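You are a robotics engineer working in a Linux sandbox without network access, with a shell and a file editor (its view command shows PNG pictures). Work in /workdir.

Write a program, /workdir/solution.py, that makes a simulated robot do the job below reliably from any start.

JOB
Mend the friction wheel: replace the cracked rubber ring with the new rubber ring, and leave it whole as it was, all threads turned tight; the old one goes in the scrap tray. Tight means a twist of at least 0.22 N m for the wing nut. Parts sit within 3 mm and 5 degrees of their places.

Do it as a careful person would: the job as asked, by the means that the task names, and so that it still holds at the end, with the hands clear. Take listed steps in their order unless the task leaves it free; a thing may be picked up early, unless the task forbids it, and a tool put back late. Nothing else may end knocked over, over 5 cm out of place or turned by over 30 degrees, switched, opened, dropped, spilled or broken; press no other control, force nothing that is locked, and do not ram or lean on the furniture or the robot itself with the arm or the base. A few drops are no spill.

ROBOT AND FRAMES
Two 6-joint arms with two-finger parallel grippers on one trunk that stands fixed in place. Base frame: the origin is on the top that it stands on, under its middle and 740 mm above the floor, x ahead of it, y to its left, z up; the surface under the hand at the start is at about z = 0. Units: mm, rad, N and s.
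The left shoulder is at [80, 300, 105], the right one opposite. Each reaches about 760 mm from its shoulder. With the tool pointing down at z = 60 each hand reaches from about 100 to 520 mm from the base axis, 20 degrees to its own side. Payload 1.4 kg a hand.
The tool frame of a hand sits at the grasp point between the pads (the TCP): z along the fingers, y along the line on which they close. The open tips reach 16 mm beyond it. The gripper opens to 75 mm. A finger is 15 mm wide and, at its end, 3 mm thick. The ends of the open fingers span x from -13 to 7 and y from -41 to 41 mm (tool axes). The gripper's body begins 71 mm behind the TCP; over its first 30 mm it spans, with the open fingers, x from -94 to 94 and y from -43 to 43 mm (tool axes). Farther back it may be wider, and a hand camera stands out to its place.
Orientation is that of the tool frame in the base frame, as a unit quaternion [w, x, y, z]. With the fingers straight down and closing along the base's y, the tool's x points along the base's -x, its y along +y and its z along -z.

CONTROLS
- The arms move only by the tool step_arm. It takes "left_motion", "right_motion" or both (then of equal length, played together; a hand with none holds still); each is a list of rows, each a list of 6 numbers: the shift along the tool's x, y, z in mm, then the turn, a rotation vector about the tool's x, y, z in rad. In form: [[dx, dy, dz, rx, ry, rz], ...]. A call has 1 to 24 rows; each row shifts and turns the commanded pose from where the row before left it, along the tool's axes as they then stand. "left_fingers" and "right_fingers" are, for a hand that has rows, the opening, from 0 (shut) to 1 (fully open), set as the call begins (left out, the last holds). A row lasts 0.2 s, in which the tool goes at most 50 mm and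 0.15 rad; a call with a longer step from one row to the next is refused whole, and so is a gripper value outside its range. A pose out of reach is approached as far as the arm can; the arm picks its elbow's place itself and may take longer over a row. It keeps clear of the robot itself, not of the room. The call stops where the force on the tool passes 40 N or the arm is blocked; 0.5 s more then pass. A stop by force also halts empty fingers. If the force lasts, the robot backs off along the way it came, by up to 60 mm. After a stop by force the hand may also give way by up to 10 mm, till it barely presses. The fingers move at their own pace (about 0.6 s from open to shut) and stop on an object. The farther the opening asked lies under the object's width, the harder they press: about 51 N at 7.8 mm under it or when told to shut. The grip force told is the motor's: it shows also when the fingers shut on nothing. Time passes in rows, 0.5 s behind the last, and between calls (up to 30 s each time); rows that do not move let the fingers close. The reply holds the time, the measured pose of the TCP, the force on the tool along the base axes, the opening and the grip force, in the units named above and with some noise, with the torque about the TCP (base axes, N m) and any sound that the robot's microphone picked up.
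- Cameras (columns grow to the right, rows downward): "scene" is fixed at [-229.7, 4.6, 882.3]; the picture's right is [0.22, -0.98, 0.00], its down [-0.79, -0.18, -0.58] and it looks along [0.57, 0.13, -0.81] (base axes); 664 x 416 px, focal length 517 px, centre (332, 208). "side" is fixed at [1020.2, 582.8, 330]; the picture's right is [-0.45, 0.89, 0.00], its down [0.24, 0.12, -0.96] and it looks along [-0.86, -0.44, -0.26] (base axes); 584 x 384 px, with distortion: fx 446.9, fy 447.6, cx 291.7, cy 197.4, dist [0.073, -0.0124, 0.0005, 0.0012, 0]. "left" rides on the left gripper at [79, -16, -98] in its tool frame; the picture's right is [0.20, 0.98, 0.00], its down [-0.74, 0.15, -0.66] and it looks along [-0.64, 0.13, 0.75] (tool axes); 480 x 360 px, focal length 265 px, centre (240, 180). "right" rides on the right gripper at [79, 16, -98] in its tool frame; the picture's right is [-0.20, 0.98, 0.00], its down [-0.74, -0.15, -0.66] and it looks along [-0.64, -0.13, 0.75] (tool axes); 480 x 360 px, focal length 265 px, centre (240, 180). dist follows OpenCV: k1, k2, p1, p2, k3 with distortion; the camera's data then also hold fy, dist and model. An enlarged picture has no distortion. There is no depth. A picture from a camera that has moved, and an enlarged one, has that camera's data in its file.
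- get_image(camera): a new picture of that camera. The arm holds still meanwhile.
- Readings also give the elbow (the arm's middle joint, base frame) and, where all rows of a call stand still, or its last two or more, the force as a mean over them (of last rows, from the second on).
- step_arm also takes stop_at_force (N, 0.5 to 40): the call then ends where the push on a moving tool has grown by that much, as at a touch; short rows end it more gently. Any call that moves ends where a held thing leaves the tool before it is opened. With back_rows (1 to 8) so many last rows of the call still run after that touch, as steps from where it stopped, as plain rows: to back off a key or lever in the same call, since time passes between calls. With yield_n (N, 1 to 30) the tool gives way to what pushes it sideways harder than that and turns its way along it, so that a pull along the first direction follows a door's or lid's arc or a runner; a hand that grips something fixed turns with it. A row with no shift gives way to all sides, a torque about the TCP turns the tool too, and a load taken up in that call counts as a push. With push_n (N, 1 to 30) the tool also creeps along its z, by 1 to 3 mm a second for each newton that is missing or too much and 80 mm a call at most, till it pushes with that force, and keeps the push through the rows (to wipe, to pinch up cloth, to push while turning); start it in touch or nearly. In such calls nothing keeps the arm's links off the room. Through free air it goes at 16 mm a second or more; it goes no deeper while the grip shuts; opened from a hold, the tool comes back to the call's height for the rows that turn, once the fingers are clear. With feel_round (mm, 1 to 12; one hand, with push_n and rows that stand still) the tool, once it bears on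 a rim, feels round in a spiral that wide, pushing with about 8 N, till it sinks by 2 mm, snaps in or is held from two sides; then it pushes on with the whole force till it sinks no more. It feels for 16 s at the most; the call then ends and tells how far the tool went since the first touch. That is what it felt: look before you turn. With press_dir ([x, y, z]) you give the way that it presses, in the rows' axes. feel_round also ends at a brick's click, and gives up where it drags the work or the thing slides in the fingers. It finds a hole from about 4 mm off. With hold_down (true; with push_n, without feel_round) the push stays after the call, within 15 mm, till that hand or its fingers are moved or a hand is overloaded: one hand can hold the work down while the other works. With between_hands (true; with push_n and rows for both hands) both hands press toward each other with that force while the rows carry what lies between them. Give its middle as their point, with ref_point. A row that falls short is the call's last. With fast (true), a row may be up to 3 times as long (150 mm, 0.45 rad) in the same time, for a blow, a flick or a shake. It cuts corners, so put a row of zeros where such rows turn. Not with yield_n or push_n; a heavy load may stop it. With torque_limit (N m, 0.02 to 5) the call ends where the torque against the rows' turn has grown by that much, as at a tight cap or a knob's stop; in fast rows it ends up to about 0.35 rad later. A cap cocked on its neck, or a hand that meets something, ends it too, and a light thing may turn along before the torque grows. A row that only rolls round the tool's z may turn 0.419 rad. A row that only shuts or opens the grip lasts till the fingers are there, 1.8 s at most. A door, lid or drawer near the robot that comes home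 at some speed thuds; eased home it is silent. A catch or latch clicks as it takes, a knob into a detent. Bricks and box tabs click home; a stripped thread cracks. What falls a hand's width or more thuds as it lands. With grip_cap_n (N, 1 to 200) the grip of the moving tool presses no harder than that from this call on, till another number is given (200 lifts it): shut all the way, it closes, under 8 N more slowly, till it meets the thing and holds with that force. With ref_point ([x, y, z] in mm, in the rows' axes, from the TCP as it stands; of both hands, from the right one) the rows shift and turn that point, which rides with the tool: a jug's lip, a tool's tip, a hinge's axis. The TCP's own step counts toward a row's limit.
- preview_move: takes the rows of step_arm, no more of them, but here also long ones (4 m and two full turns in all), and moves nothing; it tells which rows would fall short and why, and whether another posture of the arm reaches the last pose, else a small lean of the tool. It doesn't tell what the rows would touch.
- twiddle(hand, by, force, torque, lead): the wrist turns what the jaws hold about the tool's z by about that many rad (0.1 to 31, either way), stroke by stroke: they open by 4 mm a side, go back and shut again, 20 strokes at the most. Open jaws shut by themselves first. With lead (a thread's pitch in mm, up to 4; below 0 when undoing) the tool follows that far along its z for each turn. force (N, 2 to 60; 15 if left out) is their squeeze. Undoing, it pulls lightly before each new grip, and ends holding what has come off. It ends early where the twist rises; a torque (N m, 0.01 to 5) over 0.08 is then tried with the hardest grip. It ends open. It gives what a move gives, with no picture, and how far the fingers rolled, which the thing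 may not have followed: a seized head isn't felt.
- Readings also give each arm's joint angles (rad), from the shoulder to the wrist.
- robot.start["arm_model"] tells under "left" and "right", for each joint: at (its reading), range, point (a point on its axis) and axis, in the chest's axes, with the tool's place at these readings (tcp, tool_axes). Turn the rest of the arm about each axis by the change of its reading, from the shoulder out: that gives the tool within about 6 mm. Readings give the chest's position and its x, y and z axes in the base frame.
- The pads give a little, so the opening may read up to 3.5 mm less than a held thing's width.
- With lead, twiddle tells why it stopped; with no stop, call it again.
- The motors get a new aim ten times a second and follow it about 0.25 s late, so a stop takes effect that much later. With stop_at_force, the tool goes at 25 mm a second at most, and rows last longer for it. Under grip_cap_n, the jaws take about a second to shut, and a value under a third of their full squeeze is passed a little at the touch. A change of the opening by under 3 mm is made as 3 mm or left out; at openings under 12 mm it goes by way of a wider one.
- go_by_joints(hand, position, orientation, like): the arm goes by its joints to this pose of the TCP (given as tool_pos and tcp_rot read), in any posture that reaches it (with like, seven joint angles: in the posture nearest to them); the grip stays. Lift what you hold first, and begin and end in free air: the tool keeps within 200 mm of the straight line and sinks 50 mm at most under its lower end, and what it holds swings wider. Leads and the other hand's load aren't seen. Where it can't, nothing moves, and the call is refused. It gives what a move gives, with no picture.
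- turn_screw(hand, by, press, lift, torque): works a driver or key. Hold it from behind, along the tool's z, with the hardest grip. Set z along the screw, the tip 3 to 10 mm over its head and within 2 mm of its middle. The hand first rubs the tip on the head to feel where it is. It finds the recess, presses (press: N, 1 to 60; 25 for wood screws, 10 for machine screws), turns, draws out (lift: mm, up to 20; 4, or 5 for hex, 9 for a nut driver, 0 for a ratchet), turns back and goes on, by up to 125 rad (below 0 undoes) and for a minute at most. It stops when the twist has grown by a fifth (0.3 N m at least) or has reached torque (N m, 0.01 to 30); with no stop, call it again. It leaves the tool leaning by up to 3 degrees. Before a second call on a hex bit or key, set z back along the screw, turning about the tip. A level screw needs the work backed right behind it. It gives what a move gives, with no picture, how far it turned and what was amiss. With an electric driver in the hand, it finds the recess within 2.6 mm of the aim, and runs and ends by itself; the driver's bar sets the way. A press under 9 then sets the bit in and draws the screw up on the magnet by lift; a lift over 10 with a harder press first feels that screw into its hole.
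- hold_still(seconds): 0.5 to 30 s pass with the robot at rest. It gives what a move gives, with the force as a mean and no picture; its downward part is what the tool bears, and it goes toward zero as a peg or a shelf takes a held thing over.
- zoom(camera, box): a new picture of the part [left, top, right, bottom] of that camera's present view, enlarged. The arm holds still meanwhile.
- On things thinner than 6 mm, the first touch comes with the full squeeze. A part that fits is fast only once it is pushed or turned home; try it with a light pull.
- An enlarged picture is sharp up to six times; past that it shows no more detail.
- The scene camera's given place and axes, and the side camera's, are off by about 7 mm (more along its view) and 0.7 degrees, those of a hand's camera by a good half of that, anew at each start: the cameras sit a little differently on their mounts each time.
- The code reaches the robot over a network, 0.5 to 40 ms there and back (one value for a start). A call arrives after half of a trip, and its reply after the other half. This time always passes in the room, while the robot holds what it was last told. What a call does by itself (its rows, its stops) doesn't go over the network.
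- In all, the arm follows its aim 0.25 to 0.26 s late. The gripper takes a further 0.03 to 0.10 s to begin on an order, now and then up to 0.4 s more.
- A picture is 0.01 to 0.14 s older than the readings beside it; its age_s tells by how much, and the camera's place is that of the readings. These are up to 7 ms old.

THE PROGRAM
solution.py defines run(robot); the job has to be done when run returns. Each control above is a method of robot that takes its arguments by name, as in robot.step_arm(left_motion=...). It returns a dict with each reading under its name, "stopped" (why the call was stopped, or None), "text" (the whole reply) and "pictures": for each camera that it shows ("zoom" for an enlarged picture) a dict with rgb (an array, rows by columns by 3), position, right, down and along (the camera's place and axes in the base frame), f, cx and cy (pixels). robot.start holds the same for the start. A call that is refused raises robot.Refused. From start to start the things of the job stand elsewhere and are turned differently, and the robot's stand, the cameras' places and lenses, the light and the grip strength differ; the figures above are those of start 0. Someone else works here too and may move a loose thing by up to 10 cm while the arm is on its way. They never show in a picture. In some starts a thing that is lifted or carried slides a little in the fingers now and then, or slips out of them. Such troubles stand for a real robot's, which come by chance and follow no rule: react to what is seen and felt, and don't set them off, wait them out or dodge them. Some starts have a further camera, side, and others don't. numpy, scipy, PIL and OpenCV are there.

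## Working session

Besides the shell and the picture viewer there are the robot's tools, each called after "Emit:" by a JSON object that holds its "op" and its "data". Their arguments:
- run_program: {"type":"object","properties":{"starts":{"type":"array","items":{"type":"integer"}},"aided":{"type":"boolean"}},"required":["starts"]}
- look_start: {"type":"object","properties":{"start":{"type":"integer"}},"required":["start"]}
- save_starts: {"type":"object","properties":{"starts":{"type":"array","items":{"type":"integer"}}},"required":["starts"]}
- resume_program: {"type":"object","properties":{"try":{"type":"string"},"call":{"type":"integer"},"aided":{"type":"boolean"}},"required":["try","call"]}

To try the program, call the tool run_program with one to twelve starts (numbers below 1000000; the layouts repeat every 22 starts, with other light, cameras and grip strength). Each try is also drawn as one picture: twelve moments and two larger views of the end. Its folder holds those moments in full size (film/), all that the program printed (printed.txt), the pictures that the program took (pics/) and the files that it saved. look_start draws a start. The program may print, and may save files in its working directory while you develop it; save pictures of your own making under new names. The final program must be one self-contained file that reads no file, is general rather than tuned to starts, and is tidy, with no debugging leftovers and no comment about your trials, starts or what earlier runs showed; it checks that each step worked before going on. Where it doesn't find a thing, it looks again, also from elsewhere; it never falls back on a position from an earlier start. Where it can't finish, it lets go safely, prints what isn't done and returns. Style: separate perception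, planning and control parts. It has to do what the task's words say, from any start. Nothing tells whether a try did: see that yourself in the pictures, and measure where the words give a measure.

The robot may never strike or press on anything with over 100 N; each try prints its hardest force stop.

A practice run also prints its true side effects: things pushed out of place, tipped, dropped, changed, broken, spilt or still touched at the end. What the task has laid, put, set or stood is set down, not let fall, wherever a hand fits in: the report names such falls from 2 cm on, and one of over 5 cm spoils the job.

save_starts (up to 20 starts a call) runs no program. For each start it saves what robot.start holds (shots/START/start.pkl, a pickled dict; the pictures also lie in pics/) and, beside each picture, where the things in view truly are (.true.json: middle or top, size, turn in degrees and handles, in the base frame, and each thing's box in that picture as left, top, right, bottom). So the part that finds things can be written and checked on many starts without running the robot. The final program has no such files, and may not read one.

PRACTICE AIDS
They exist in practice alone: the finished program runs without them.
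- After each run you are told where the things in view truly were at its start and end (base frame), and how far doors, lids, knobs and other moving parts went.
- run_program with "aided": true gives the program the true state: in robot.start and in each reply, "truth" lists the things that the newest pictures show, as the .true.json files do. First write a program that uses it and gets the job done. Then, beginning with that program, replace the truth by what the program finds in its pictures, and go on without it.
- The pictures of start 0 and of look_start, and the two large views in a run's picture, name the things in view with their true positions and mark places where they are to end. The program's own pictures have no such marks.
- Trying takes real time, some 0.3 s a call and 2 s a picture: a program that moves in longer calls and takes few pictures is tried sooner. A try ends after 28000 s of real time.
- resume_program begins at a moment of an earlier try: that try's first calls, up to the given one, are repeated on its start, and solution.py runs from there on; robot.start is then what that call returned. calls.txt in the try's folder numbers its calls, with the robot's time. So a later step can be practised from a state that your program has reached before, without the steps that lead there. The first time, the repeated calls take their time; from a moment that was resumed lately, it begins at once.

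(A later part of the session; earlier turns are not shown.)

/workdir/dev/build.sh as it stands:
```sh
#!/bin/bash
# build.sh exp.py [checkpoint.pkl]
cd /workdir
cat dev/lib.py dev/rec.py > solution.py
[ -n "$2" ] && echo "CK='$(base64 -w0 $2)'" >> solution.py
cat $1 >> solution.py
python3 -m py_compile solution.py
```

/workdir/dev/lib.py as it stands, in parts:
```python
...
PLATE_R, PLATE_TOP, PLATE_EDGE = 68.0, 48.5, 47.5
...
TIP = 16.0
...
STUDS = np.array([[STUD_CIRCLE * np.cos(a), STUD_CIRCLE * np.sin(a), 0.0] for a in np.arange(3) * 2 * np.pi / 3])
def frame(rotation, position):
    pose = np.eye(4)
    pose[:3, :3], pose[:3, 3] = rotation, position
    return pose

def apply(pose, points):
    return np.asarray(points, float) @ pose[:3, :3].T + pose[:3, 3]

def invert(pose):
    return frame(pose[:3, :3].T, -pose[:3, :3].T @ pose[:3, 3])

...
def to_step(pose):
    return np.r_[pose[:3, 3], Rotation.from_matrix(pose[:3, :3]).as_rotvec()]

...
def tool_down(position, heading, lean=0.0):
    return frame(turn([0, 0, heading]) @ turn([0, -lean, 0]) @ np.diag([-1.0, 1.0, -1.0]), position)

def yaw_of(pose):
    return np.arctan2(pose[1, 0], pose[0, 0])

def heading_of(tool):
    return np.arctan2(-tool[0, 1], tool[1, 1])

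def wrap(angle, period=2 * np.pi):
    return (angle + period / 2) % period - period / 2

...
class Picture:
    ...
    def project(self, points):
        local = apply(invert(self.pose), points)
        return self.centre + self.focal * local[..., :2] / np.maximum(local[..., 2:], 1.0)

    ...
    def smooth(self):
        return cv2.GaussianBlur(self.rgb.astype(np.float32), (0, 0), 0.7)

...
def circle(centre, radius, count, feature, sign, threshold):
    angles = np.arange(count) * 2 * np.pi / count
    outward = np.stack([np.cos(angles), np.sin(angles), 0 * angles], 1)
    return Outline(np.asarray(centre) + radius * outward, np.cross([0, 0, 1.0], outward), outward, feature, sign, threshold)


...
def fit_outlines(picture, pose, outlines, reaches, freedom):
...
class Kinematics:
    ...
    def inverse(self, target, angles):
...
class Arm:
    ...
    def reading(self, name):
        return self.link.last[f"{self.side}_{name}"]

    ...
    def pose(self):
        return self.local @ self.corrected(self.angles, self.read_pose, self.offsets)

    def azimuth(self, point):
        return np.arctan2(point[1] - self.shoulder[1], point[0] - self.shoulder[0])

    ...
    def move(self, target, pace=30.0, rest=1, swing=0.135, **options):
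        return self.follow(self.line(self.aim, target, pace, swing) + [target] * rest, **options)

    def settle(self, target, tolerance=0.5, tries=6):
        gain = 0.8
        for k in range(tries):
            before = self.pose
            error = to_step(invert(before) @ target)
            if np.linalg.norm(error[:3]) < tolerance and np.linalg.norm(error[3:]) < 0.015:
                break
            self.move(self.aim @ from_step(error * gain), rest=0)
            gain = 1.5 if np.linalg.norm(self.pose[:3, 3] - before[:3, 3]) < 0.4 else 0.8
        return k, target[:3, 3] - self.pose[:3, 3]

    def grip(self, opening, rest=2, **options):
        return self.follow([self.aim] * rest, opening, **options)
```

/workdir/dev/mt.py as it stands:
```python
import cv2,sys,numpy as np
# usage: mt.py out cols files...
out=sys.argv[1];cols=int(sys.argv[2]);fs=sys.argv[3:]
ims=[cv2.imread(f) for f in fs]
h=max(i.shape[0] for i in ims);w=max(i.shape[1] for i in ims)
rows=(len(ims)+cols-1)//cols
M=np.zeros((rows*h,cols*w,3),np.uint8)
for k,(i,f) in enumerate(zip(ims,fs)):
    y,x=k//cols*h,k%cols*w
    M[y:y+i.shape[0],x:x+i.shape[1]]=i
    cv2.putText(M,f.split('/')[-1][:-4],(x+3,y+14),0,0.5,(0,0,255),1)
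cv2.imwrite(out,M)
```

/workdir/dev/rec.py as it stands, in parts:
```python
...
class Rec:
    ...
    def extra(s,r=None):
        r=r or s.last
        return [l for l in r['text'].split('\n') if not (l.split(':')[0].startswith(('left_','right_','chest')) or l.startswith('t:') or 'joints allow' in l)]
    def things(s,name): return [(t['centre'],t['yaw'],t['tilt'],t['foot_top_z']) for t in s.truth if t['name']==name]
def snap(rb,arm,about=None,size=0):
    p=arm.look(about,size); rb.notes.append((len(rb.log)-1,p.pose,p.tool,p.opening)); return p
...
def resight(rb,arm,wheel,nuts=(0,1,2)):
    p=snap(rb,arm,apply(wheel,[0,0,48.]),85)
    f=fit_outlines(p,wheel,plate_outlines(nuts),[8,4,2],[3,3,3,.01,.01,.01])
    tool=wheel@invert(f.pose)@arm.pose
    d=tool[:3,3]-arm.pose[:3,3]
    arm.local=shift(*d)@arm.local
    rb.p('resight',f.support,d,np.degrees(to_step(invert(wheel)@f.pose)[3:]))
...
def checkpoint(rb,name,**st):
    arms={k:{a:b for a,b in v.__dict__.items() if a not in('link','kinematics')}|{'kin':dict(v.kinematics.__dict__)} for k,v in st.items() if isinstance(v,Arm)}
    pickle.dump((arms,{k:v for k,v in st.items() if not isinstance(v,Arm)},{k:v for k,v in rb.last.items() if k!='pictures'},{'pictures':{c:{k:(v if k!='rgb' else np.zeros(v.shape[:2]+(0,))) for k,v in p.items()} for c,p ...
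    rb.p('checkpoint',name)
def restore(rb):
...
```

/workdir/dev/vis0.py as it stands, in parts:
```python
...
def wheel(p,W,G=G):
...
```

```bash
cd /workdir; tail -3 runs/008_start14/calls.txt; head -3 runs/008_start14/calls.txt; python3 - <<'EOF'
import re
s=open('dev/lib.py').read()
a=s.index("    def settle(");b=s.index("    def grip(")
s=s[:a]+'''    def trim(self, gain=0.6):
        self.commanded = self.commanded + gain * (self.kinematics.inverse(self.read_pose, self.angles) - self.commanded)

    def settle(self, target, tolerance=0.5, tries=6):
        gain = 0.8
        for k in range(tries):
            before = self.pose
            error = to_step(invert(before) @ target)
            if np.linalg.norm(error[:3]) < tolerance and np.linalg.norm(error[3:]) < 0.015:
                break
            self.trim(gain)
            self.move(target, rest=0)
            gain = 1.5 if np.linalg.norm(self.pose[:3, 3] - before[:3, 3]) < 0.4 else 0.8
        return k, target[:3, 3] - self.pose[:3, 3]

'''+s[b:]
open('dev/lib.py','w').write(s)
EOF
cat > dev/e5.py <<'EOF'
def main(rb):
    S=restore(rb);arm,wheel,spots=S['arm'],S['wheel'],S['spots']
    rb.last=rb.hold_still(seconds=0.5)
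    arm.trim(1)
    c=wheel[:3,3];az=arm.azimuth(c)
    def st(tag,name='clamp plate'): rb.p(tag,rb.last['t'],rb.last['stopped'],'o',arm.opening,'F',arm.force,'T',arm.reading('wrist_torque'),'p',arm.pose[:3,3]-c,'h %.1f'%np.degrees(wrap(heading_of(arm.pose)-az)),rb.things(name),rb.extra())
    # overview of the nuts
    arm.move(tool_down(spots[1]+[0,0,100],arm.azimuth(spots[1])),opening=60);snap(rb,arm)
    arm.move(tool_down(c+[0,0,100],az),opening=45)
    resight(rb,arm,wheel,[])
    z=PLATE_TOP+TIP+3
    arm.move(tool_down(c+[0,0,z],az),pace=10);rb.p(arm.settle(tool_down(c+[0,0,z],az),1,3));st('at')
    arm.grip(0,rest=4);st('grip');snap(rb,arm)
    for dz in (5,10,15,20,30):
        arm.move(tool_down(c+[0,0,z+dz],az),rest=0);st('up')
        if dz in (15,30): snap(rb,arm)
    arm.move(tool_down(c+[0,0,110],az));st('up');snap(rb,arm)
    p=np.array([440,320,0.]);a=arm.azimuth(p)
    arm.move(tool_down(p+[0,0,105],a),rest=0);snap(rb,arm)
    arm.move(tool_down(p+[0,0,35],a),rest=0);st('over')
    for zz in (25,21,17,13):
        arm.move(tool_down(p+[0,0,zz],a),rest=0);st('down%d'%zz)
    arm.grip(45);st('open')
    arm.move(tool_down(p+[0,0,60],a),pace=15);snap(rb,arm)
    arm.move(tool_down(p+[0,0,110],a));snap(rb,arm)
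    for yaw in (0,1.2,-1.2):
        arm.move(tool_down(c+[0,0,110],az+yaw),opening=60);snap(rb,arm,c+[0,0,40],85)
    arm.move(tool_down(c+[0,0,80],az));snap(rb,arm);snap(rb,arm,c+[-45,0,40],40)
    checkpoint(rb,'plate',arm=arm,wheel=wheel,spots=spots,plate=p)
EOF
dev/build.sh dev/e5.py runs/008_start14/ck_n2.pkl
```

```text
168 349.6 s step_arm
169 349.6 s zoom
170 350.8 s step_arm
1 1.8 s step_arm
2 1.8 s zoom
3 4.5 s step_arm
```

Emit:
{"op": "resume_program", "data": {"try": "008_start14", "call": 170, "aided": true}}

```text
start 14: the program ran to its end; ended at 387 s after 39 calls; force stops 0; side effects: none; picture: runs/009_start14/film.png
truly, at the start (base frame, mm): new rubber ring middle [207.0, -81.0, 8.0], turned 91.0 degrees; clamp plate middle [332.0, 92.0, 56.0], turned -135.0 degrees; wing nut middle [301.0, 60.0, 59.0], turned -135.0 degrees; wing nut middle [376.0, 80.0, 59.0], turned -135.0 degrees; wing nut middle [321.0, 135.0, 59.0], turned -135.0 degrees; cracked rubber ring middle [332.0, 92.0, 38.0], turned -135.0 degrees; scrap top [599.0, 260.0, 4.0], turned -146.0 degrees; scrap tray middle [599.0, 260.0, 15.0], turned -146.0 degrees; leaflet middle [624.0, -67.0, 133.0], turned -137.0 degrees
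truly, at the end (base frame, mm): new rubber ring middle [207.0, -81.0, 8.0], turned 91.0 degrees; clamp plate middle [456.0, 320.0, 31.0], turned -105.0 degrees; wing nut middle [381.0, 223.0, 10.0], turned -32.0 degrees; wing nut middle [318.0, 232.0, 10.0], turned -34.0 degrees; wing nut middle [432.0, 196.0, 10.0], turned -37.0 degrees; cracked rubber ring middle [332.0, 92.0, 38.0], turned -135.0 degrees; scrap top [599.0, 260.0, 4.0], turned -146.0 degrees; leaflet middle [624.0, -67.0, 133.0], turned -137.0 degrees; scrap tray middle [599.0, 260.0, 15.0], turned -146.0 degrees
```

```bash
cd /workdir; cut -c1-230 runs/009_start14/out.txt; ls runs/009_start14/pics/*.png | wc -l;  python3 dev/mt.py dev/a.png 4 $(ls runs/009_start14/pics/*.png | grep -v /000_)
```

```text
[5] resight [106  35  46] [ 0.45 -0.77  0.11] [ 0.04 -0.1  -0.  ]
[7] (1, array([-0.34, -0.12, -0.9 ]))
[7] at 357.5 None o 45.4 F [ 0.2 -0.2  0.7] T [0.02, 0.0, 0.02] p [ 0.34  0.12 68.4 ] h 0.0 [([332.0, 92.0, 56.0], -135.0, 0, [46.0, 67.0])] []
[8] grip 359.0 None o 26.5 F [-0.2 -0.8 -0.9] T [-0.05, -0.16, -0.01] p [ 0.12  0.9  67.96] h 0.0 [([332.0, 92.0, 56.0], -135.0, 0, [46.0, 67.0])] []
[10] up 359.8 None o 26.5 F [-2.   0.5 -3.3] T [-0.01, -0.06, 0.02] p [-0.8   0.91 68.2 ] h 0.0 [([332.0, 92.0, 56.0], -135.0, 0, [46.0, 67.0])] []
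[11] up 360.6 None o 26.5 F [-2.4  1.  -3.3] T [-0.02, -0.02, -0.03] p [-0.04  0.76 72.18] h 0.0 [([333.0, 91.0, 60.0], -135.0, 0, [50.0, 70.0])] []
[12] up 361.3 None o 26.5 F [-1.1  0.7 -3.4] T [0.0, -0.05, 0.02] p [ 0.01  0.86 75.5 ] h 0.0 [([333.0, 91.0, 63.0], -135.0, 0, [53.0, 74.0])] []
[14] up 362.1 None o 26.5 F [-1.4  0.7 -3.9] T [0.0, -0.04, -0.02] p [ 0.3   0.69 79.24] h 0.0 [([333.0, 91.0, 67.0], -135.0, 0, [56.0, 78.0])] []
[15] up 362.9 None o 26.5 F [-0.1  0.4 -3.9] T [0.01, 0.0, 0.01] p [ 1.27  0.01 88.79] h 0.0 [([334.0, 91.0, 76.0], -135.0, 0, [66.0, 86.0])] []
[17] up 363.9 None o 26.5 F [-0.1  0.2 -3.2] T [0.02, -0.05, 0.02] p [  2.43  -0.95 100.47] h 0.0 [([336.0, 90.0, 88.0], -135.0, 0, [78.0, 98.0])] []
[21] over 367.5 None o 26.0 F [2.4 1.5 9.3] T [-0.4, -0.03, 0.02] p [119.77 226.86  47.51] h 40.9 [([456.0, 319.0, 39.0], -102.0, 14, [10.0, 67.0])] []
[22] down25 368.3 None o 25.9 F [ 1.9  1.2 13. ] T [-0.47, -0.03, 0.03] p [119.71 226.55  46.08] h 41.0 [([455.0, 319.0, 38.0], -102.0, 15, [9.0, 67.0])] []
[23] down21 369.0 None o 25.9 F [ 1.6  2.4 13.8] T [-0.51, -0.06, -0.04] p [119.43 226.51  45.91] h 40.9 [([455.0, 319.0, 38.0], -102.0, 15, [9.0, 67.0])] []
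[24] down17 369.8 None o 25.9 F [ 0.9  1.9 14.1] T [-0.54, -0.07, -0.03] p [119.22 226.43  45.59] h 41.0 [([455.0, 319.0, 38.0], -102.0, 15, [9.0, 68.0])] []
[25] down13 370.5 None o 25.9 F [ 0.3  2.2 16.8] T [-0.59, -0.08, -0.06] p [119.2  226.38  45.  ] h 41.1 [([455.0, 319.0, 38.0], -102.0, 16, [8.0, 67.0])] []
[26] open 371.7 None o 44.8 F [-0.3  2.  12.5] T [-0.28, -0.04, 0.0] p [118.88 229.25  42.52] h 41.2 [([456.0, 320.0, 31.0], -105.0, 18, [-9.0, 71.0])] []
[39] checkpoint plate
[39] real 55.60238456726074
14
```

View /workdir/dev/a.png

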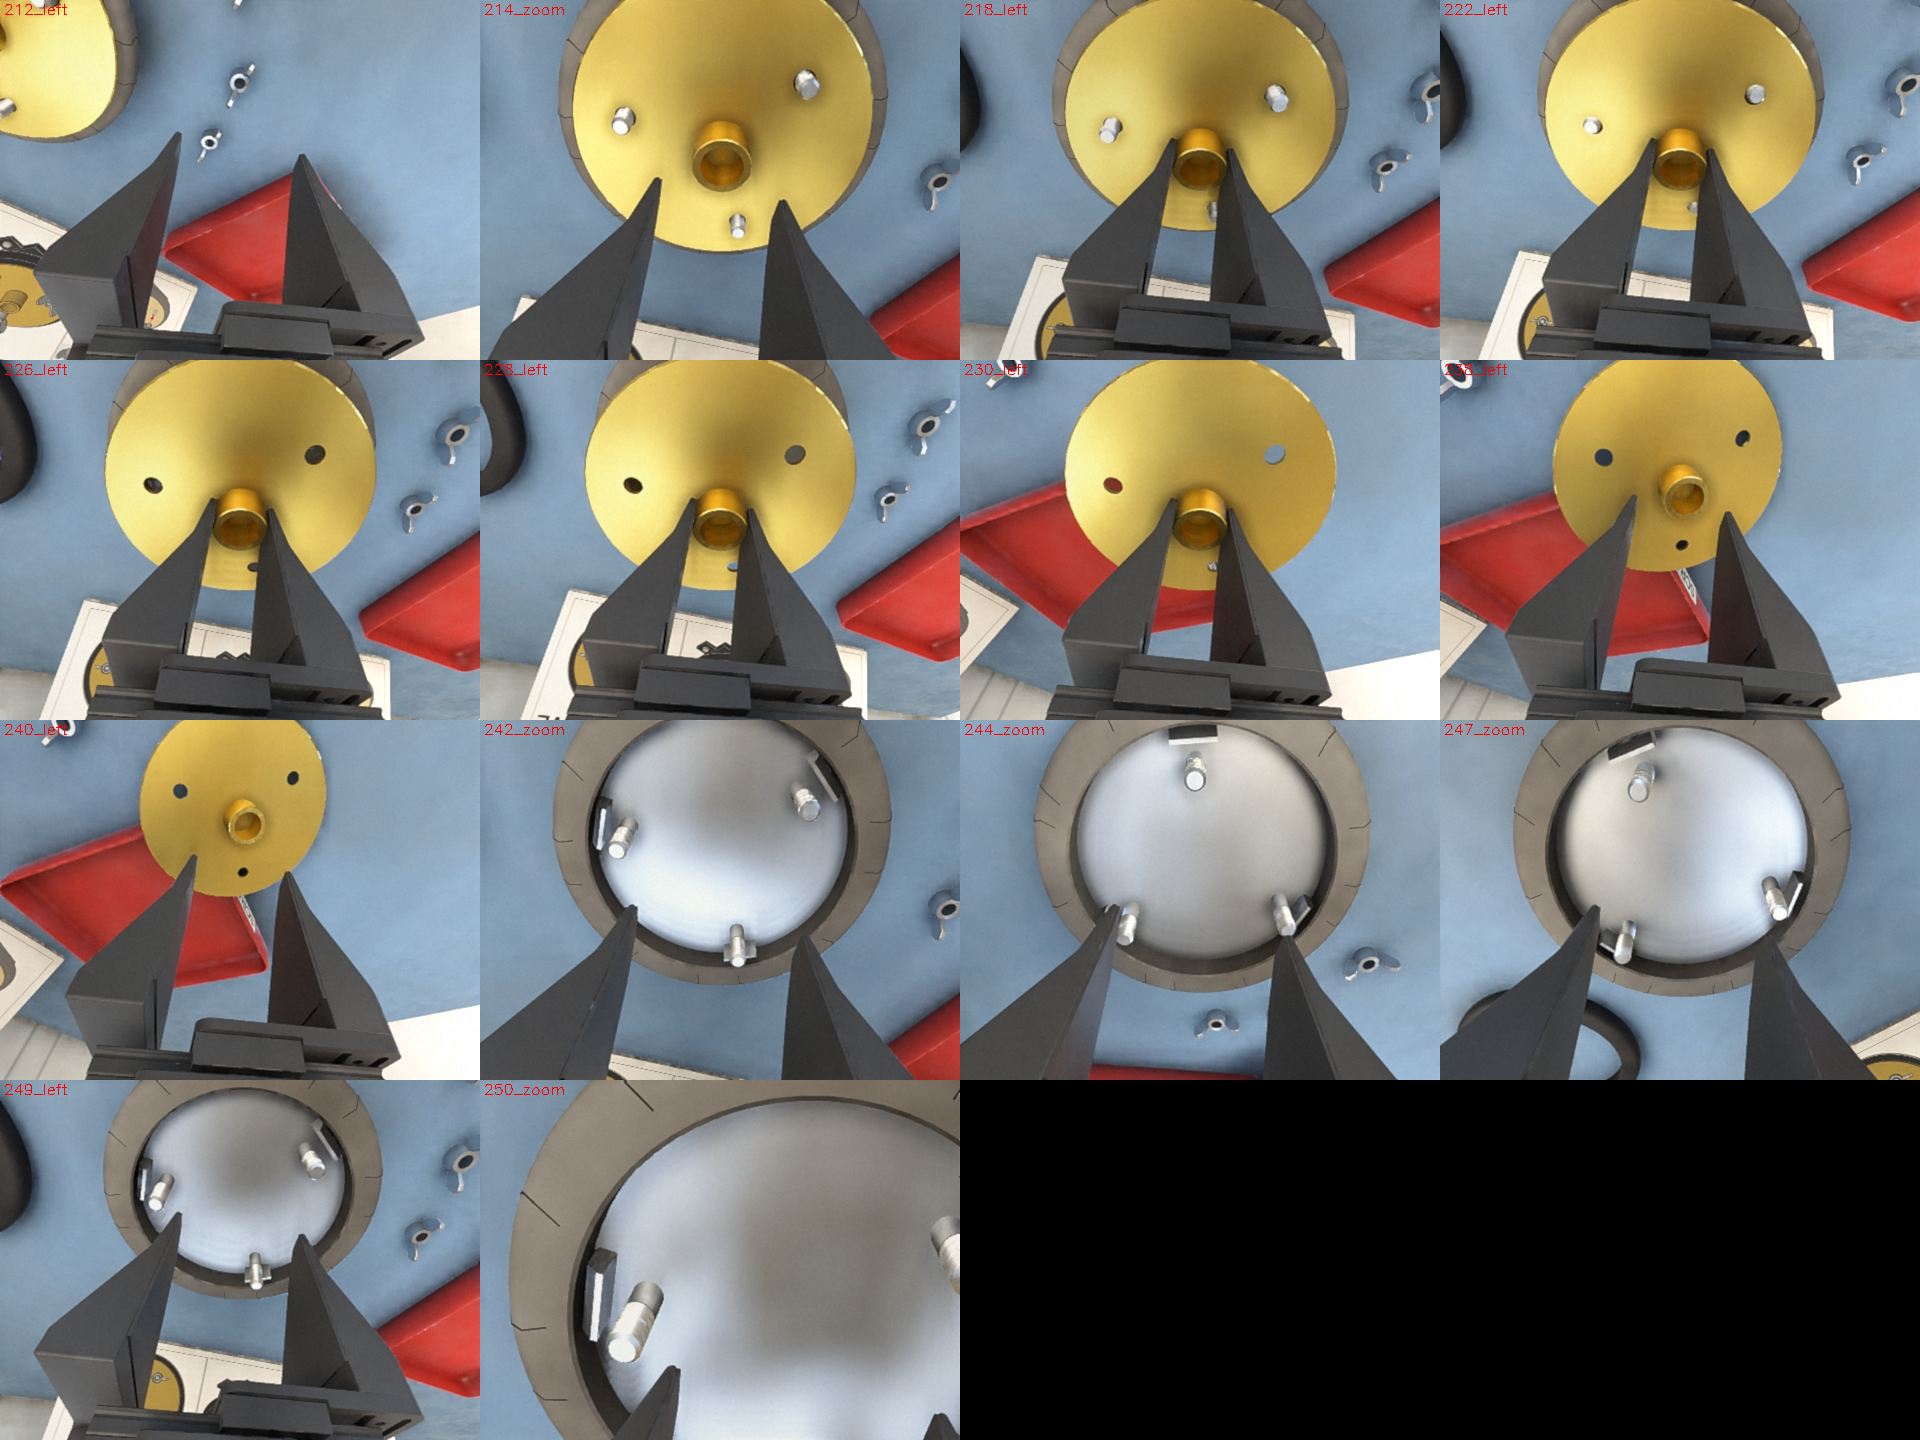

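```bash
cd /workdir; cat > dev/reach.py <<'EOF'
import pickle,sys,json,glob
sys.path.insert(0,'dev')
from lib import *
np.set_printoptions(precision=2,suppress=True,linewidth=200)
S=pickle.load(open('shots/14/start.pkl','rb'))
K=Kinematics(S['arm_model']['left'],frame(np.array(S["chest axes"]).T, S["chest position"]))
print(K.limits,K.points,K.axes,K.rest,K.tool)
q0=np.array(S['left_joint angles'])[K.JOINTS]
def ok(T,m=0.03):
    q=K.inverse(T,q0+np.array([np.arctan2(T[1,3]-300,T[0,3]-80),0,0,0,0,0]))
    return q is not None and (q>K.limits[:,0]+m).all() and (q<K.limits[:,1]-m).all()
for lean in (-0.3,0,0.15,0.3,0.45,0.6,0.8):
    for z in (20,60,100,140):
        r=[d for d in range(60,760,10) if ok(tool_down([80+d,300,z],0,lean))]
        print(lean,z,(r[0],r[-1]) if r else None,end=' | ')
    print()
EOF
python3 dev/reach.py
```

```text
[[-2.58  3.02]
 [-1.54  2.06]
 [ 0.03  3.05]
 [-1.54  1.54]
 [ 0.03  3.11]
 [-2.06  2.06]] [[ 60.2 300.1  64.3]
 [ 80.2 299.9 105.2]
 [194.3 299.1 343.3]
 [446.4 297.3 352.6]
 [484.9 297.1 278.1]
 [444.9 297.2 243.3]] [[ 0.    0.   -1.  ]
 [ 0.01  1.    0.  ]
 [ 0.01  1.    0.  ]
 [ 0.01  1.    0.  ]
 [ 1.   -0.01 -0.01]
 [ 0.01  0.01  1.  ]] [0.01 0.45 1.33 1.38 1.57 0.01] [[ -1.     0.    -0.01 399.2 ]
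 [  0.     1.    -0.01 296.5 ]
 [  0.01  -0.01  -1.   112.9 ]
 [  0.     0.     0.     1.  ]]
-0.3 20 (60, 340) | -0.3 60 (60, 300) | -0.3 100 (60, 240) | -0.3 140 None | 
0 20 (60, 440) | 0 60 (60, 420) | 0 100 (60, 380) | 0 140 (80, 330) | 
0.15 20 (60, 480) | 0.15 60 (60, 460) | 0.15 100 (60, 440) | 0.15 140 (60, 400) | 
0.3 20 (60, 520) | 0.3 60 (60, 500) | 0.3 100 (60, 480) | 0.3 140 (60, 460) | 
0.45 20 (60, 550) | 0.45 60 (60, 540) | 0.45 100 (60, 520) | 0.45 140 (60, 500) | 
0.6 20 (60, 590) | 0.6 60 (60, 580) | 0.6 100 (60, 560) | 0.6 140 (60, 540) | 
0.8 20 (120, 640) | 0.8 60 (100, 630) | 0.8 100 (60, 620) | 0.8 140 (60, 600) | 
```

```bash
cd /workdir; ls runs/009_start14/film; python3 dev/mt.py dev/a.png 2 runs/009_start14/film/0{2,6,9}*.png shots/14/pics/000_side.png 2>&1 || ls shots/14/pics
```

```text
00_20s.png
01_39s.png
02_65s.png
03_85s.png
04_106s.png
05_129s.png
06_168s.png
07_198s.png
08_234s.png
09_276s.png
10_344s.png
11_387s.png
```

View /workdir/dev/a.png

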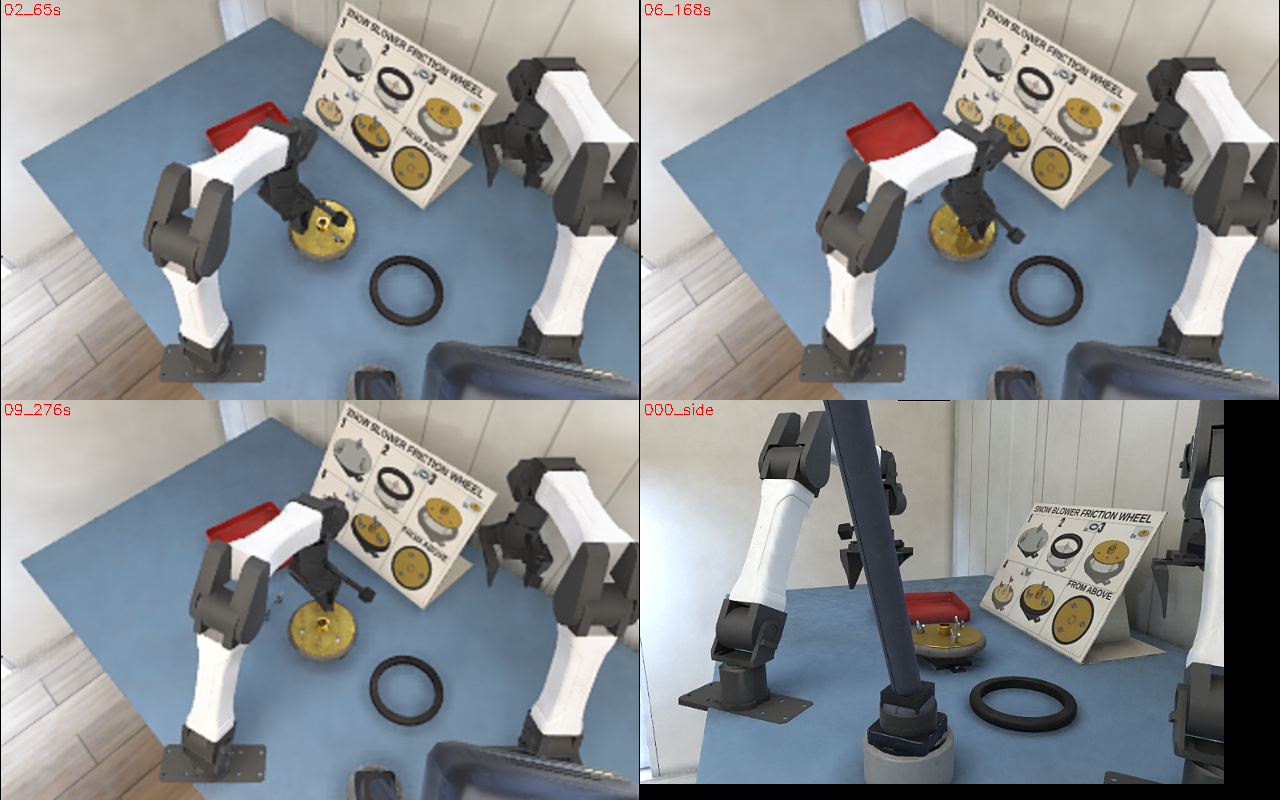

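```bash
cd /workdir; cat > dev/e6.py <<'EOF'
def ring_grasp(centre,heading,lean,side):
    t=tool_down(centre,heading,lean)
    return frame(t[:3,:3],np.array(centre)+side*66.5*t[:3,1])
def main(rb):
    S=restore(rb);arm,wheel,spots=S['arm'],S['wheel'],S['spots']
    rb.last=rb.hold_still(seconds=0.5)
    arm.trim(1)
    c=wheel[:3,3];az=arm.azimuth(c)
    def st(tag,name='clamp plate'): rb.p(tag,rb.last['t'],rb.last['stopped'],'o',arm.opening,'F',arm.force,'T',arm.reading('wrist_torque'),'p',arm.pose[:3,3],'h %.1f'%np.degrees(wrap(heading_of(arm.pose)-az)),rb.things(name),rb.extra())
    arm.move(tool_down(c+[0,0,100],az),opening=45)
    resight(rb,arm,wheel,[])
    z=PLATE_TOP+TIP+3
    arm.move(tool_down(c+[0,0,z],az),pace=10);rb.p(arm.settle(tool_down(c+[0,0,z],az),1,3));st('at')
    arm.grip(0,rest=4);st('grip')
    arm.move(tool_down(c+[0,0,110],az),pace=8);st('up')
    p=np.array([330,370,0.]);a=arm.azimuth(p)
    arm.move(tool_down(p+[0,0,105],a),rest=0)
    arm.move(tool_down(p+[0,0,40],a),rest=0);st('over')
    for zz in (30,26,22,18,14):
        arm.move(tool_down(p+[0,0,zz],a),rest=0);st('down%d'%zz)
    arm.grip(45);st('open')
    arm.move(tool_down(p+[0,0,100],a),pace=15);snap(rb,arm)
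    # old ring
    name='cracked rubber ring'
    mids=yaw_of(wheel)+np.pi/3+np.arange(3)*2*np.pi/3
    best=min([(abs(wrap(m-s*np.pi/2-az)),m-s*np.pi/2,s) for m in mids for s in(1,-1)]);rb.p(best)
    _,hd,side=best;lean=0.5
    G=lambda h:ring_grasp(c+[0,0,h],hd,lean,side)
    arm.move(G(100),opening=34);snap(rb,arm);st('over',name)
    arm.move(G(49),pace=10);rb.p(arm.settle(G(49),1,3));st('at',name);snap(rb,arm)
    arm.grip(0,rest=4);st('grip',name)
    arm.move(G(100),pace=8);st('up',name);snap(rb,arm)
    t=np.array([583,262,0.]);a=arm.azimuth(t)
    T=lambda h:ring_grasp(t+[0,0,h],a,lean,side)
    arm.move(T(90));st('tray',name);snap(rb,arm)
    arm.move(T(45));st('tray',name);snap(rb,arm)
    for zz in (35,30,25,20,15):
        arm.move(T(zz),rest=0);st('down%d'%zz,name)
    arm.grip(28);st('open',name)
    arm.move(T(100),pace=15);snap(rb,arm);st('done',name)
    for yaw in (0,1.2,-1.2):
        arm.move(tool_down(c+[0,0,110],az+yaw),opening=60);snap(rb,arm,c+[0,0,40],85)
    arm.move(tool_down(c+[0,0,90],az,0.5));snap(rb,arm);snap(rb,arm,c+[0,0,40],55)
    r=np.array([197,-78,0.]);a=arm.azimuth(r)
    arm.move(tool_down(r+[0,0,100],a,0.2));snap(rb,arm)
    arm.move(ring_grasp(r+[0,0,70],a,0.2,1));snap(rb,arm)
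    checkpoint(rb,'bare',arm=arm,wheel=wheel,spots=spots,plate=p)
EOF
dev/build.sh dev/e6.py runs/008_start14/ck_n2.pkl
```

```text
(no output)
```

Emit:
{"op": "resume_program", "data": {"try": "008_start14", "call": 170, "aided": true}}

```text
start 14: the program ran to its end; ended at 411 s after 53 calls; force stops 0; side effects: none; picture: runs/010_start14/film.png
truly, at the start (base frame, mm): new rubber ring middle [207.0, -81.0, 8.0], turned 91.0 degrees; clamp plate middle [332.0, 92.0, 56.0], turned -135.0 degrees; wing nut middle [301.0, 60.0, 59.0], turned -135.0 degrees; wing nut middle [376.0, 80.0, 59.0], turned -135.0 degrees; wing nut middle [321.0, 135.0, 59.0], turned -135.0 degrees; cracked rubber ring middle [332.0, 92.0, 38.0], turned -135.0 degrees; scrap top [599.0, 260.0, 4.0], turned -146.0 degrees; scrap tray middle [599.0, 260.0, 15.0], turned -146.0 degrees; leaflet middle [624.0, -67.0, 133.0], turned -137.0 degrees
truly, at the end (base frame, mm): new rubber ring middle [207.0, -81.0, 8.0], turned 91.0 degrees; clamp plate middle [346.0, 368.0, 10.0], turned -83.0 degrees; wing nut middle [318.0, 232.0, 10.0], turned -34.0 degrees; cracked rubber ring middle [595.0, 256.0, 12.0], turned -91.0 degrees; scrap top [599.0, 260.0, 4.0], turned -146.0 degrees; leaflet middle [624.0, -67.0, 133.0], turned -137.0 degrees
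```

```bash
cd /workdir; cut -c1-230 runs/010_start14/out.txt; python3 dev/mt.py dev/a.png 4 $(ls runs/010_start14/pics/*.png | grep -v /000_); tail -1 runs/010_start14/calls.txt
```

```text
[3] resight [108  37  41] [ 0.85 -0.47 -0.05] [-0.06 -0.08 -0.  ]
[6] (2, array([-0.13,  0.07, -0.05]))
[6] at 356.8 None o 45.4 F [ 1.9 -0.3  1.5] T [0.02, 0.06, 0.0] p [322.16  94.39  67.55] h 0.0 [([332.0, 92.0, 56.0], -135.0, 0, [46.0, 67.0])] []
[7] grip 358.4 None o 26.5 F [0.5 1.  0.4] T [-0.16, 0.17, 0.02] p [321.82  94.16  67.38] h -0.3 [([332.0, 92.0, 56.0], -135.0, 0, [46.0, 67.0])] []
[8] up 360.4 None o 26.5 F [-0.8  0.6 -3.3] T [-0.03, 0.01, -0.04] p [322.06  93.2  101.53] h -0.4 [([333.0, 90.0, 90.0], -135.0, 0, [79.0, 101.0])] []
[10] over 364.1 None o 26.5 F [-0.9 -0.5 -1.7] T [-0.01, 0.03, 0.02] p [331.42 368.16  34.42] h 52.0 [([346.0, 366.0, 26.0], -83.0, 1, [14.0, 37.0])] []
[11] down30 364.8 None o 26.5 F [ 0.  -0.6 -2.2] T [0.02, 0.03, -0.03] p [330.99 368.79  23.63] h 52.1 [([346.0, 366.0, 15.0], -83.0, 1, [4.0, 26.0])] []
[12] down26 365.6 None o 26.5 F [-0.5 -0.4 -2.5] T [0.01, -0.01, 0.0] p [330.82 369.49  20.16] h 52.1 [([346.0, 367.0, 11.0], -83.0, 1, [0.0, 22.0])] []
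[13] down22 366.3 None o 26.5 F [ 0.  -0.6  0.7] T [0.17, 0.2, -0.01] p [331.3  369.39  19.64] h 52.0 [([346.0, 367.0, 11.0], -83.0, 1, [0.0, 22.0])] []
[14] down18 367.1 None o 26.5 F [ 1.1 -0.6  3.3] T [0.34, 0.18, -0.04] p [331.37 369.2   19.34] h 52.1 [([346.0, 367.0, 11.0], -83.0, 0, [0.0, 21.0])] []
[15] down14 367.8 None o 26.5 F [ 1.4 -1.3  5.9] T [0.45, 0.14, 0.0] p [331.23 369.26  18.85] h 52.1 [([346.0, 367.0, 10.0], -83.0, 0, [0.0, 21.0])] []
[16] open 369.0 None o 45.4 F [-0.7 -1.3  4.3] T [0.08, 0.04, -0.03] p [331.93 367.58  17.53] h 52.3 [([346.0, 368.0, 10.0], -83.0, 0, [0.0, 21.0])] []
[18] (np.float64(0.11837230774729868), np.float64(5.499054354099208), 1)
[20] over 374.2 None o 33.5 F [ 0.   0.8 -0.5] T [-0.02, -0.01, -0.02] p [369.08 143.62  98.4 ] h -6.9 [([332.0, 92.0, 38.0], -135.0, 0, [30.0, 46.0])] []
[24] (2, array([-0.09,  0.21,  0.54]))
[24] at 378.5 None o 33.5 F [-0.1  1.2  0.7] T [-0.01, 0.0, 0.04] p [369.09 141.33  48.46] h -6.9 [([332.0, 92.0, 38.0], -135.0, 0, [30.0, 46.0])] []
[26] grip 380.1 None o 16.2 F [-0.9  2.   2.1] T [-0.08, -0.08, -0.29] p [369.05 142.32  48.88] h -7.6 [([334.0, 92.0, 38.0], -133.0, 0, [30.0, 47.0])] []
[27] up 382.2 None o 16.0 F [-0.7 -0.1 -2.2] T [0.06, -0.07, 0.0] p [368.22 143.36  93.93] h -7.0 [([333.0, 90.0, 84.0], -131.0, 1, [73.0, 94.0])] []
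[29] tray 385.1 None o 16.0 F [-1.5  0.3 -1.3] T [0.06, -0.02, -0.01] p [585.03 327.88  87.52] h 33.4 [([594.0, 255.0, 77.0], -91.0, 1, [66.0, 87.0])] []
[31] tray 386.3 None o 16.0 F [ 0.7  1.2 -1. ] T [0.12, -0.02, -0.03] p [584.   327.65  42.14] h 33.5 [([594.0, 255.0, 31.0], -91.0, 2, [20.0, 43.0])] []
[33] down35 387.1 None o 16.0 F [-0.8  0.9 -1. ] T [0.09, -0.01, -0.01] p [585.02 327.72  34.21] h 33.5 [([595.0, 256.0, 24.0], -91.0, 2, [13.0, 35.0])] []
[34] down30 387.8 None o 16.0 F [ 2.5 -0.2 -0.5] T [0.08, -0.04, 0.02] p [585.07 329.04  28.72] h 33.6 [([595.0, 256.0, 18.0], -91.0, 2, [7.0, 29.0])] []
[35] down25 388.6 None o 16.0 F [-1.3 -0.2 -0.5] T [0.1, -0.02, -0.04] p [584.69 328.93  23.93] h 33.6 [([595.0, 256.0, 14.0], -91.0, 2, [3.0, 25.0])] []
[36] down20 389.3 None o 16.0 F [-0.7 -0.4  3.5] T [0.04, -0.08, -0.03] p [584.86 328.23  23.95] h 33.5 [([595.0, 256.0, 14.0], -91.0, 2, [3.0, 25.0])] []
[37] down15 390.1 None o 16.0 F [-0.8 -0.2  5.7] T [0.09, -0.06, -0.05] p [584.88 326.78  23.17] h 33.4 [([595.0, 256.0, 14.0], -91.0, 1, [3.0, 24.0])] []
[38] open 391.2 None o 27.9 F [0.7 0.  1.9] T [0.01, 0.03, 0.03] p [587.83 327.83  24.03] h 33.7 [([595.0, 256.0, 12.0], -91.0, 0, [4.0, 20.0])] []
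[40] done 393.2 None o 27.9 F [-1.1  0.1 -0.5] T [0.02, -0.04, -0.01] p [589.89 327.29 104.53] h 33.7 [([595.0, 256.0, 12.0], -91.0, 0, [4.0, 20.0])] []
[53] checkpoint bare
[53] real 92.43315649032593
223 410.9 s get_image
```

View /workdir/dev/a.png

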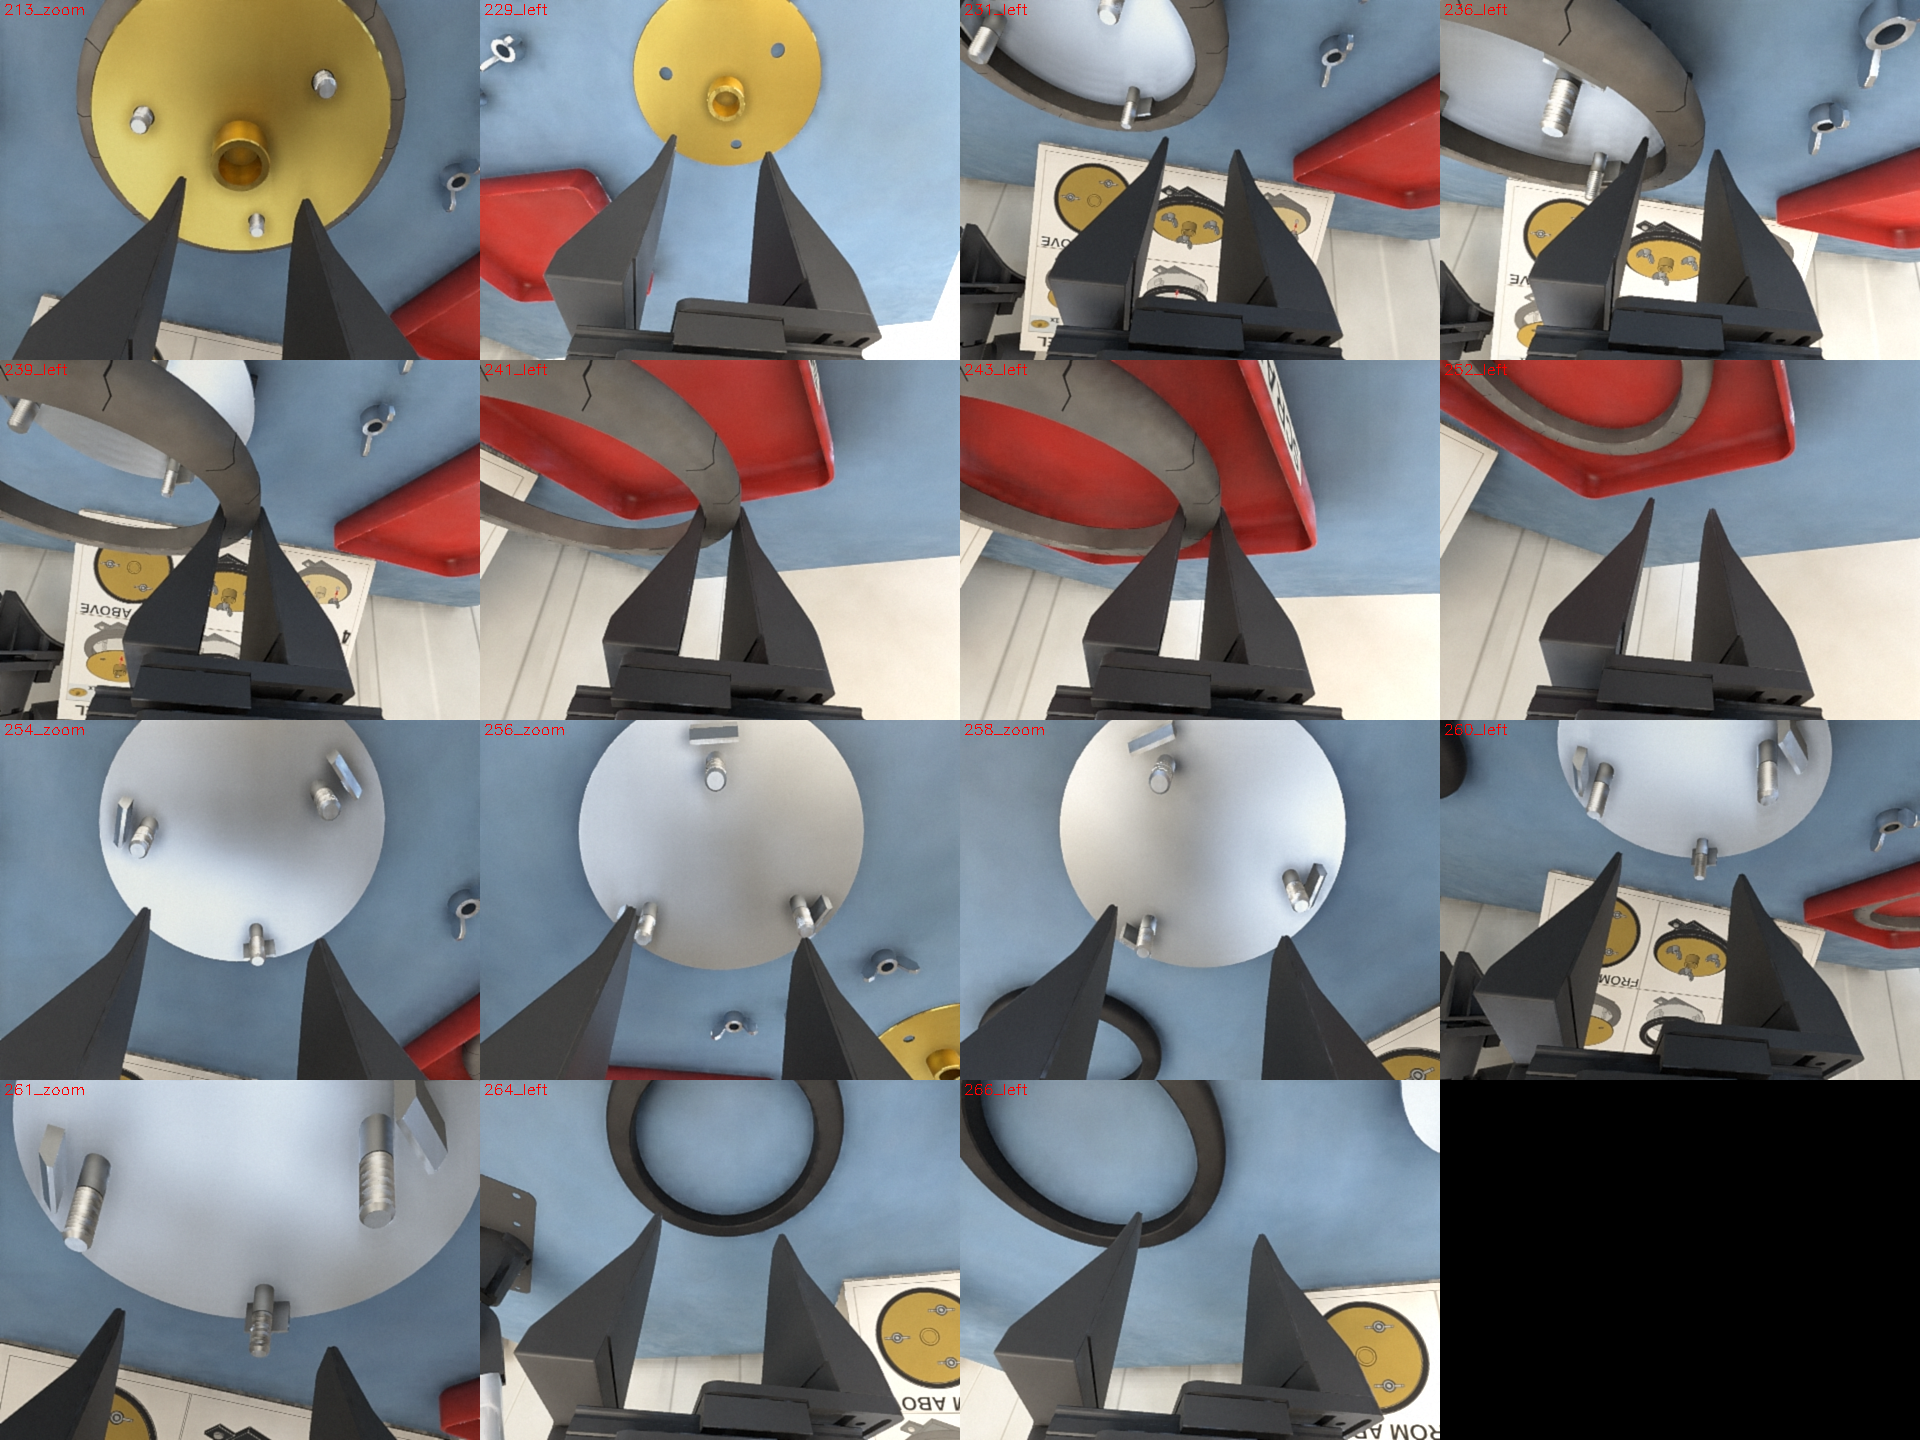

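```bash
cd /workdir; cat > dev/load.py <<'EOF'
import pickle,sys
sys.path.insert(0,'dev')
from lib import *
np.set_printoptions(precision=2,suppress=True,linewidth=200)
def pics(run):
    L=pickle.load(open(f'runs/{run}/log.pkl','rb'));N=pickle.load(open(f'runs/{run}/notes.pkl','rb'))
    out=[]
    for i,pose,tool,op in N:
        raw=list(L[i][2]['pictures'].values())[0]
        p=Picture(raw,pose,tool,op);p.index=i;p.truth=L[i][2].get('truth');out.append(p)
    return out
def ck(run,name): return pickle.load(open(f'runs/{run}/ck_{name}.pkl','rb'))[1]
def draw(p,items,scale=2):
    im=cv2.resize(p.rgb[...,::-1],None,fx=scale,fy=scale,interpolation=cv2.INTER_CUBIC)
    for pts,col in items:
        uv=(p.project(pts) if pts.shape[-1]==3 else pts)
        for u in (uv+.5)*scale-.5: cv2.circle(im,(int(u[0]*8),int(u[1]*8)),8,col,-1,cv2.LINE_AA,3)
    return im
def grid(ims,cols,out='dev/a.png'):
    h=max(i.shape[0] for i in ims);w=max(i.shape[1] for i in ims)
    M=np.zeros(((len(ims)+cols-1)//cols*h,cols*w,3),np.uint8)
    for k,i in enumerate(ims): M[k//cols*h:k//cols*h+i.shape[0],k%cols*w:k%cols*w+i.shape[1]]=i
    cv2.imwrite(out,M)
EOF
cat > dev/g1.py <<'EOF'
from load import *
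W=ck('010_start14','bare')['wheel']
A=pics('009_start14');B=pics('010_start14')
Picture.blueness=property(lambda s:(s.smooth[...,2]-s.smooth[...,0])/(s.smooth[...,2]+s.smooth[...,0]+20))
def scan(ps,mk,vals,red=(6,3,2)):
    for v in vals:
        r=[]
        for p in ps:
            f=fit_outlines(p,W,mk(v),red,[3,3,3,.01,.01,.01]);e=p.debug[1]
            r.append((to_step(invert(W)@f.pose)[:3].round(1).tolist(),int(f.support.sum()),round(float(np.mean(np.minimum(e**2,1))),3)))
        print(v,r)
st=lambda z,r=3.2:[circle(s+[0,0,z],r,24,'brightness',0,.08) for s in STUDS]
print('disc');scan(B[8:11],lambda v:[circle((0,0,30),v,160,'blueness',1,.03)],(66,67,68,69,70))
print('ring');scan(A[9:12],lambda v:[circle((0,0,46),v,160,'brightness',1,.05)],(58,59,60,61))
ims=[]
for p in [A[9],A[13],B[9],B[12]]:
    ims.append(draw(p,[(apply(W,o.points),(0,0,255)) for o in st(58.5)+[circle((0,0,30),68,100,0,0,0),circle((0,0,46),60,100,0,0,0),circle((0,0,38),76,100,0,0,0)]]))
grid(ims,2)
EOF
python3 dev/g1.py
```

```text
disc
66 [([1.6, 1.9, 6.3], 115, 0.04), ([-1.2, 3.1, 5.4], 120, 0.018), ([2.5, -2.0, 7.1], 115, 0.025)]
67 [([0.8, 1.0, 3.7], 115, 0.04), ([-0.7, 2.1, 2.8], 120, 0.018), ([1.4, -1.6, 4.5], 115, 0.018)]
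68 [([0.1, 0.2, 1.1], 115, 0.041), ([-0.1, 1.0, 0.3], 120, 0.019), ([0.3, -1.3, 2.0], 115, 0.015)]
69 [([-0.6, -0.7, -1.5], 115, 0.04), ([0.4, 0.0, -2.3], 120, 0.019), ([-0.7, -0.9, -0.6], 115, 0.017)]
70 [([-1.4, -1.6, -4.2], 115, 0.041), ([1.0, -1.0, -4.9], 120, 0.019), ([-1.8, -0.5, -3.1], 115, 0.016)]
ring
58 [([2.1, 1.9, 3.9], 108, 0.04), ([-0.7, 2.2, 3.5], 114, 0.054), ([2.0, -1.3, 4.7], 103, 0.065)]
59 [([1.3, 0.9, 1.2], 108, 0.039), ([0.0, 0.9, 0.7], 107, 0.236), ([0.6, -0.7, 1.8], 117, 0.225)]
60 [([0.5, 0.1, -1.3], 105, 0.265), ([0.6, -0.2, -1.9], 107, 0.231), ([-0.7, -0.3, -0.8], 117, 0.226)]
61 [([-0.3, -0.9, -4.0], 104, 0.29), ([1.3, -1.4, -4.6], 107, 0.23), ([-1.9, 0.2, -3.5], 117, 0.228)]
```

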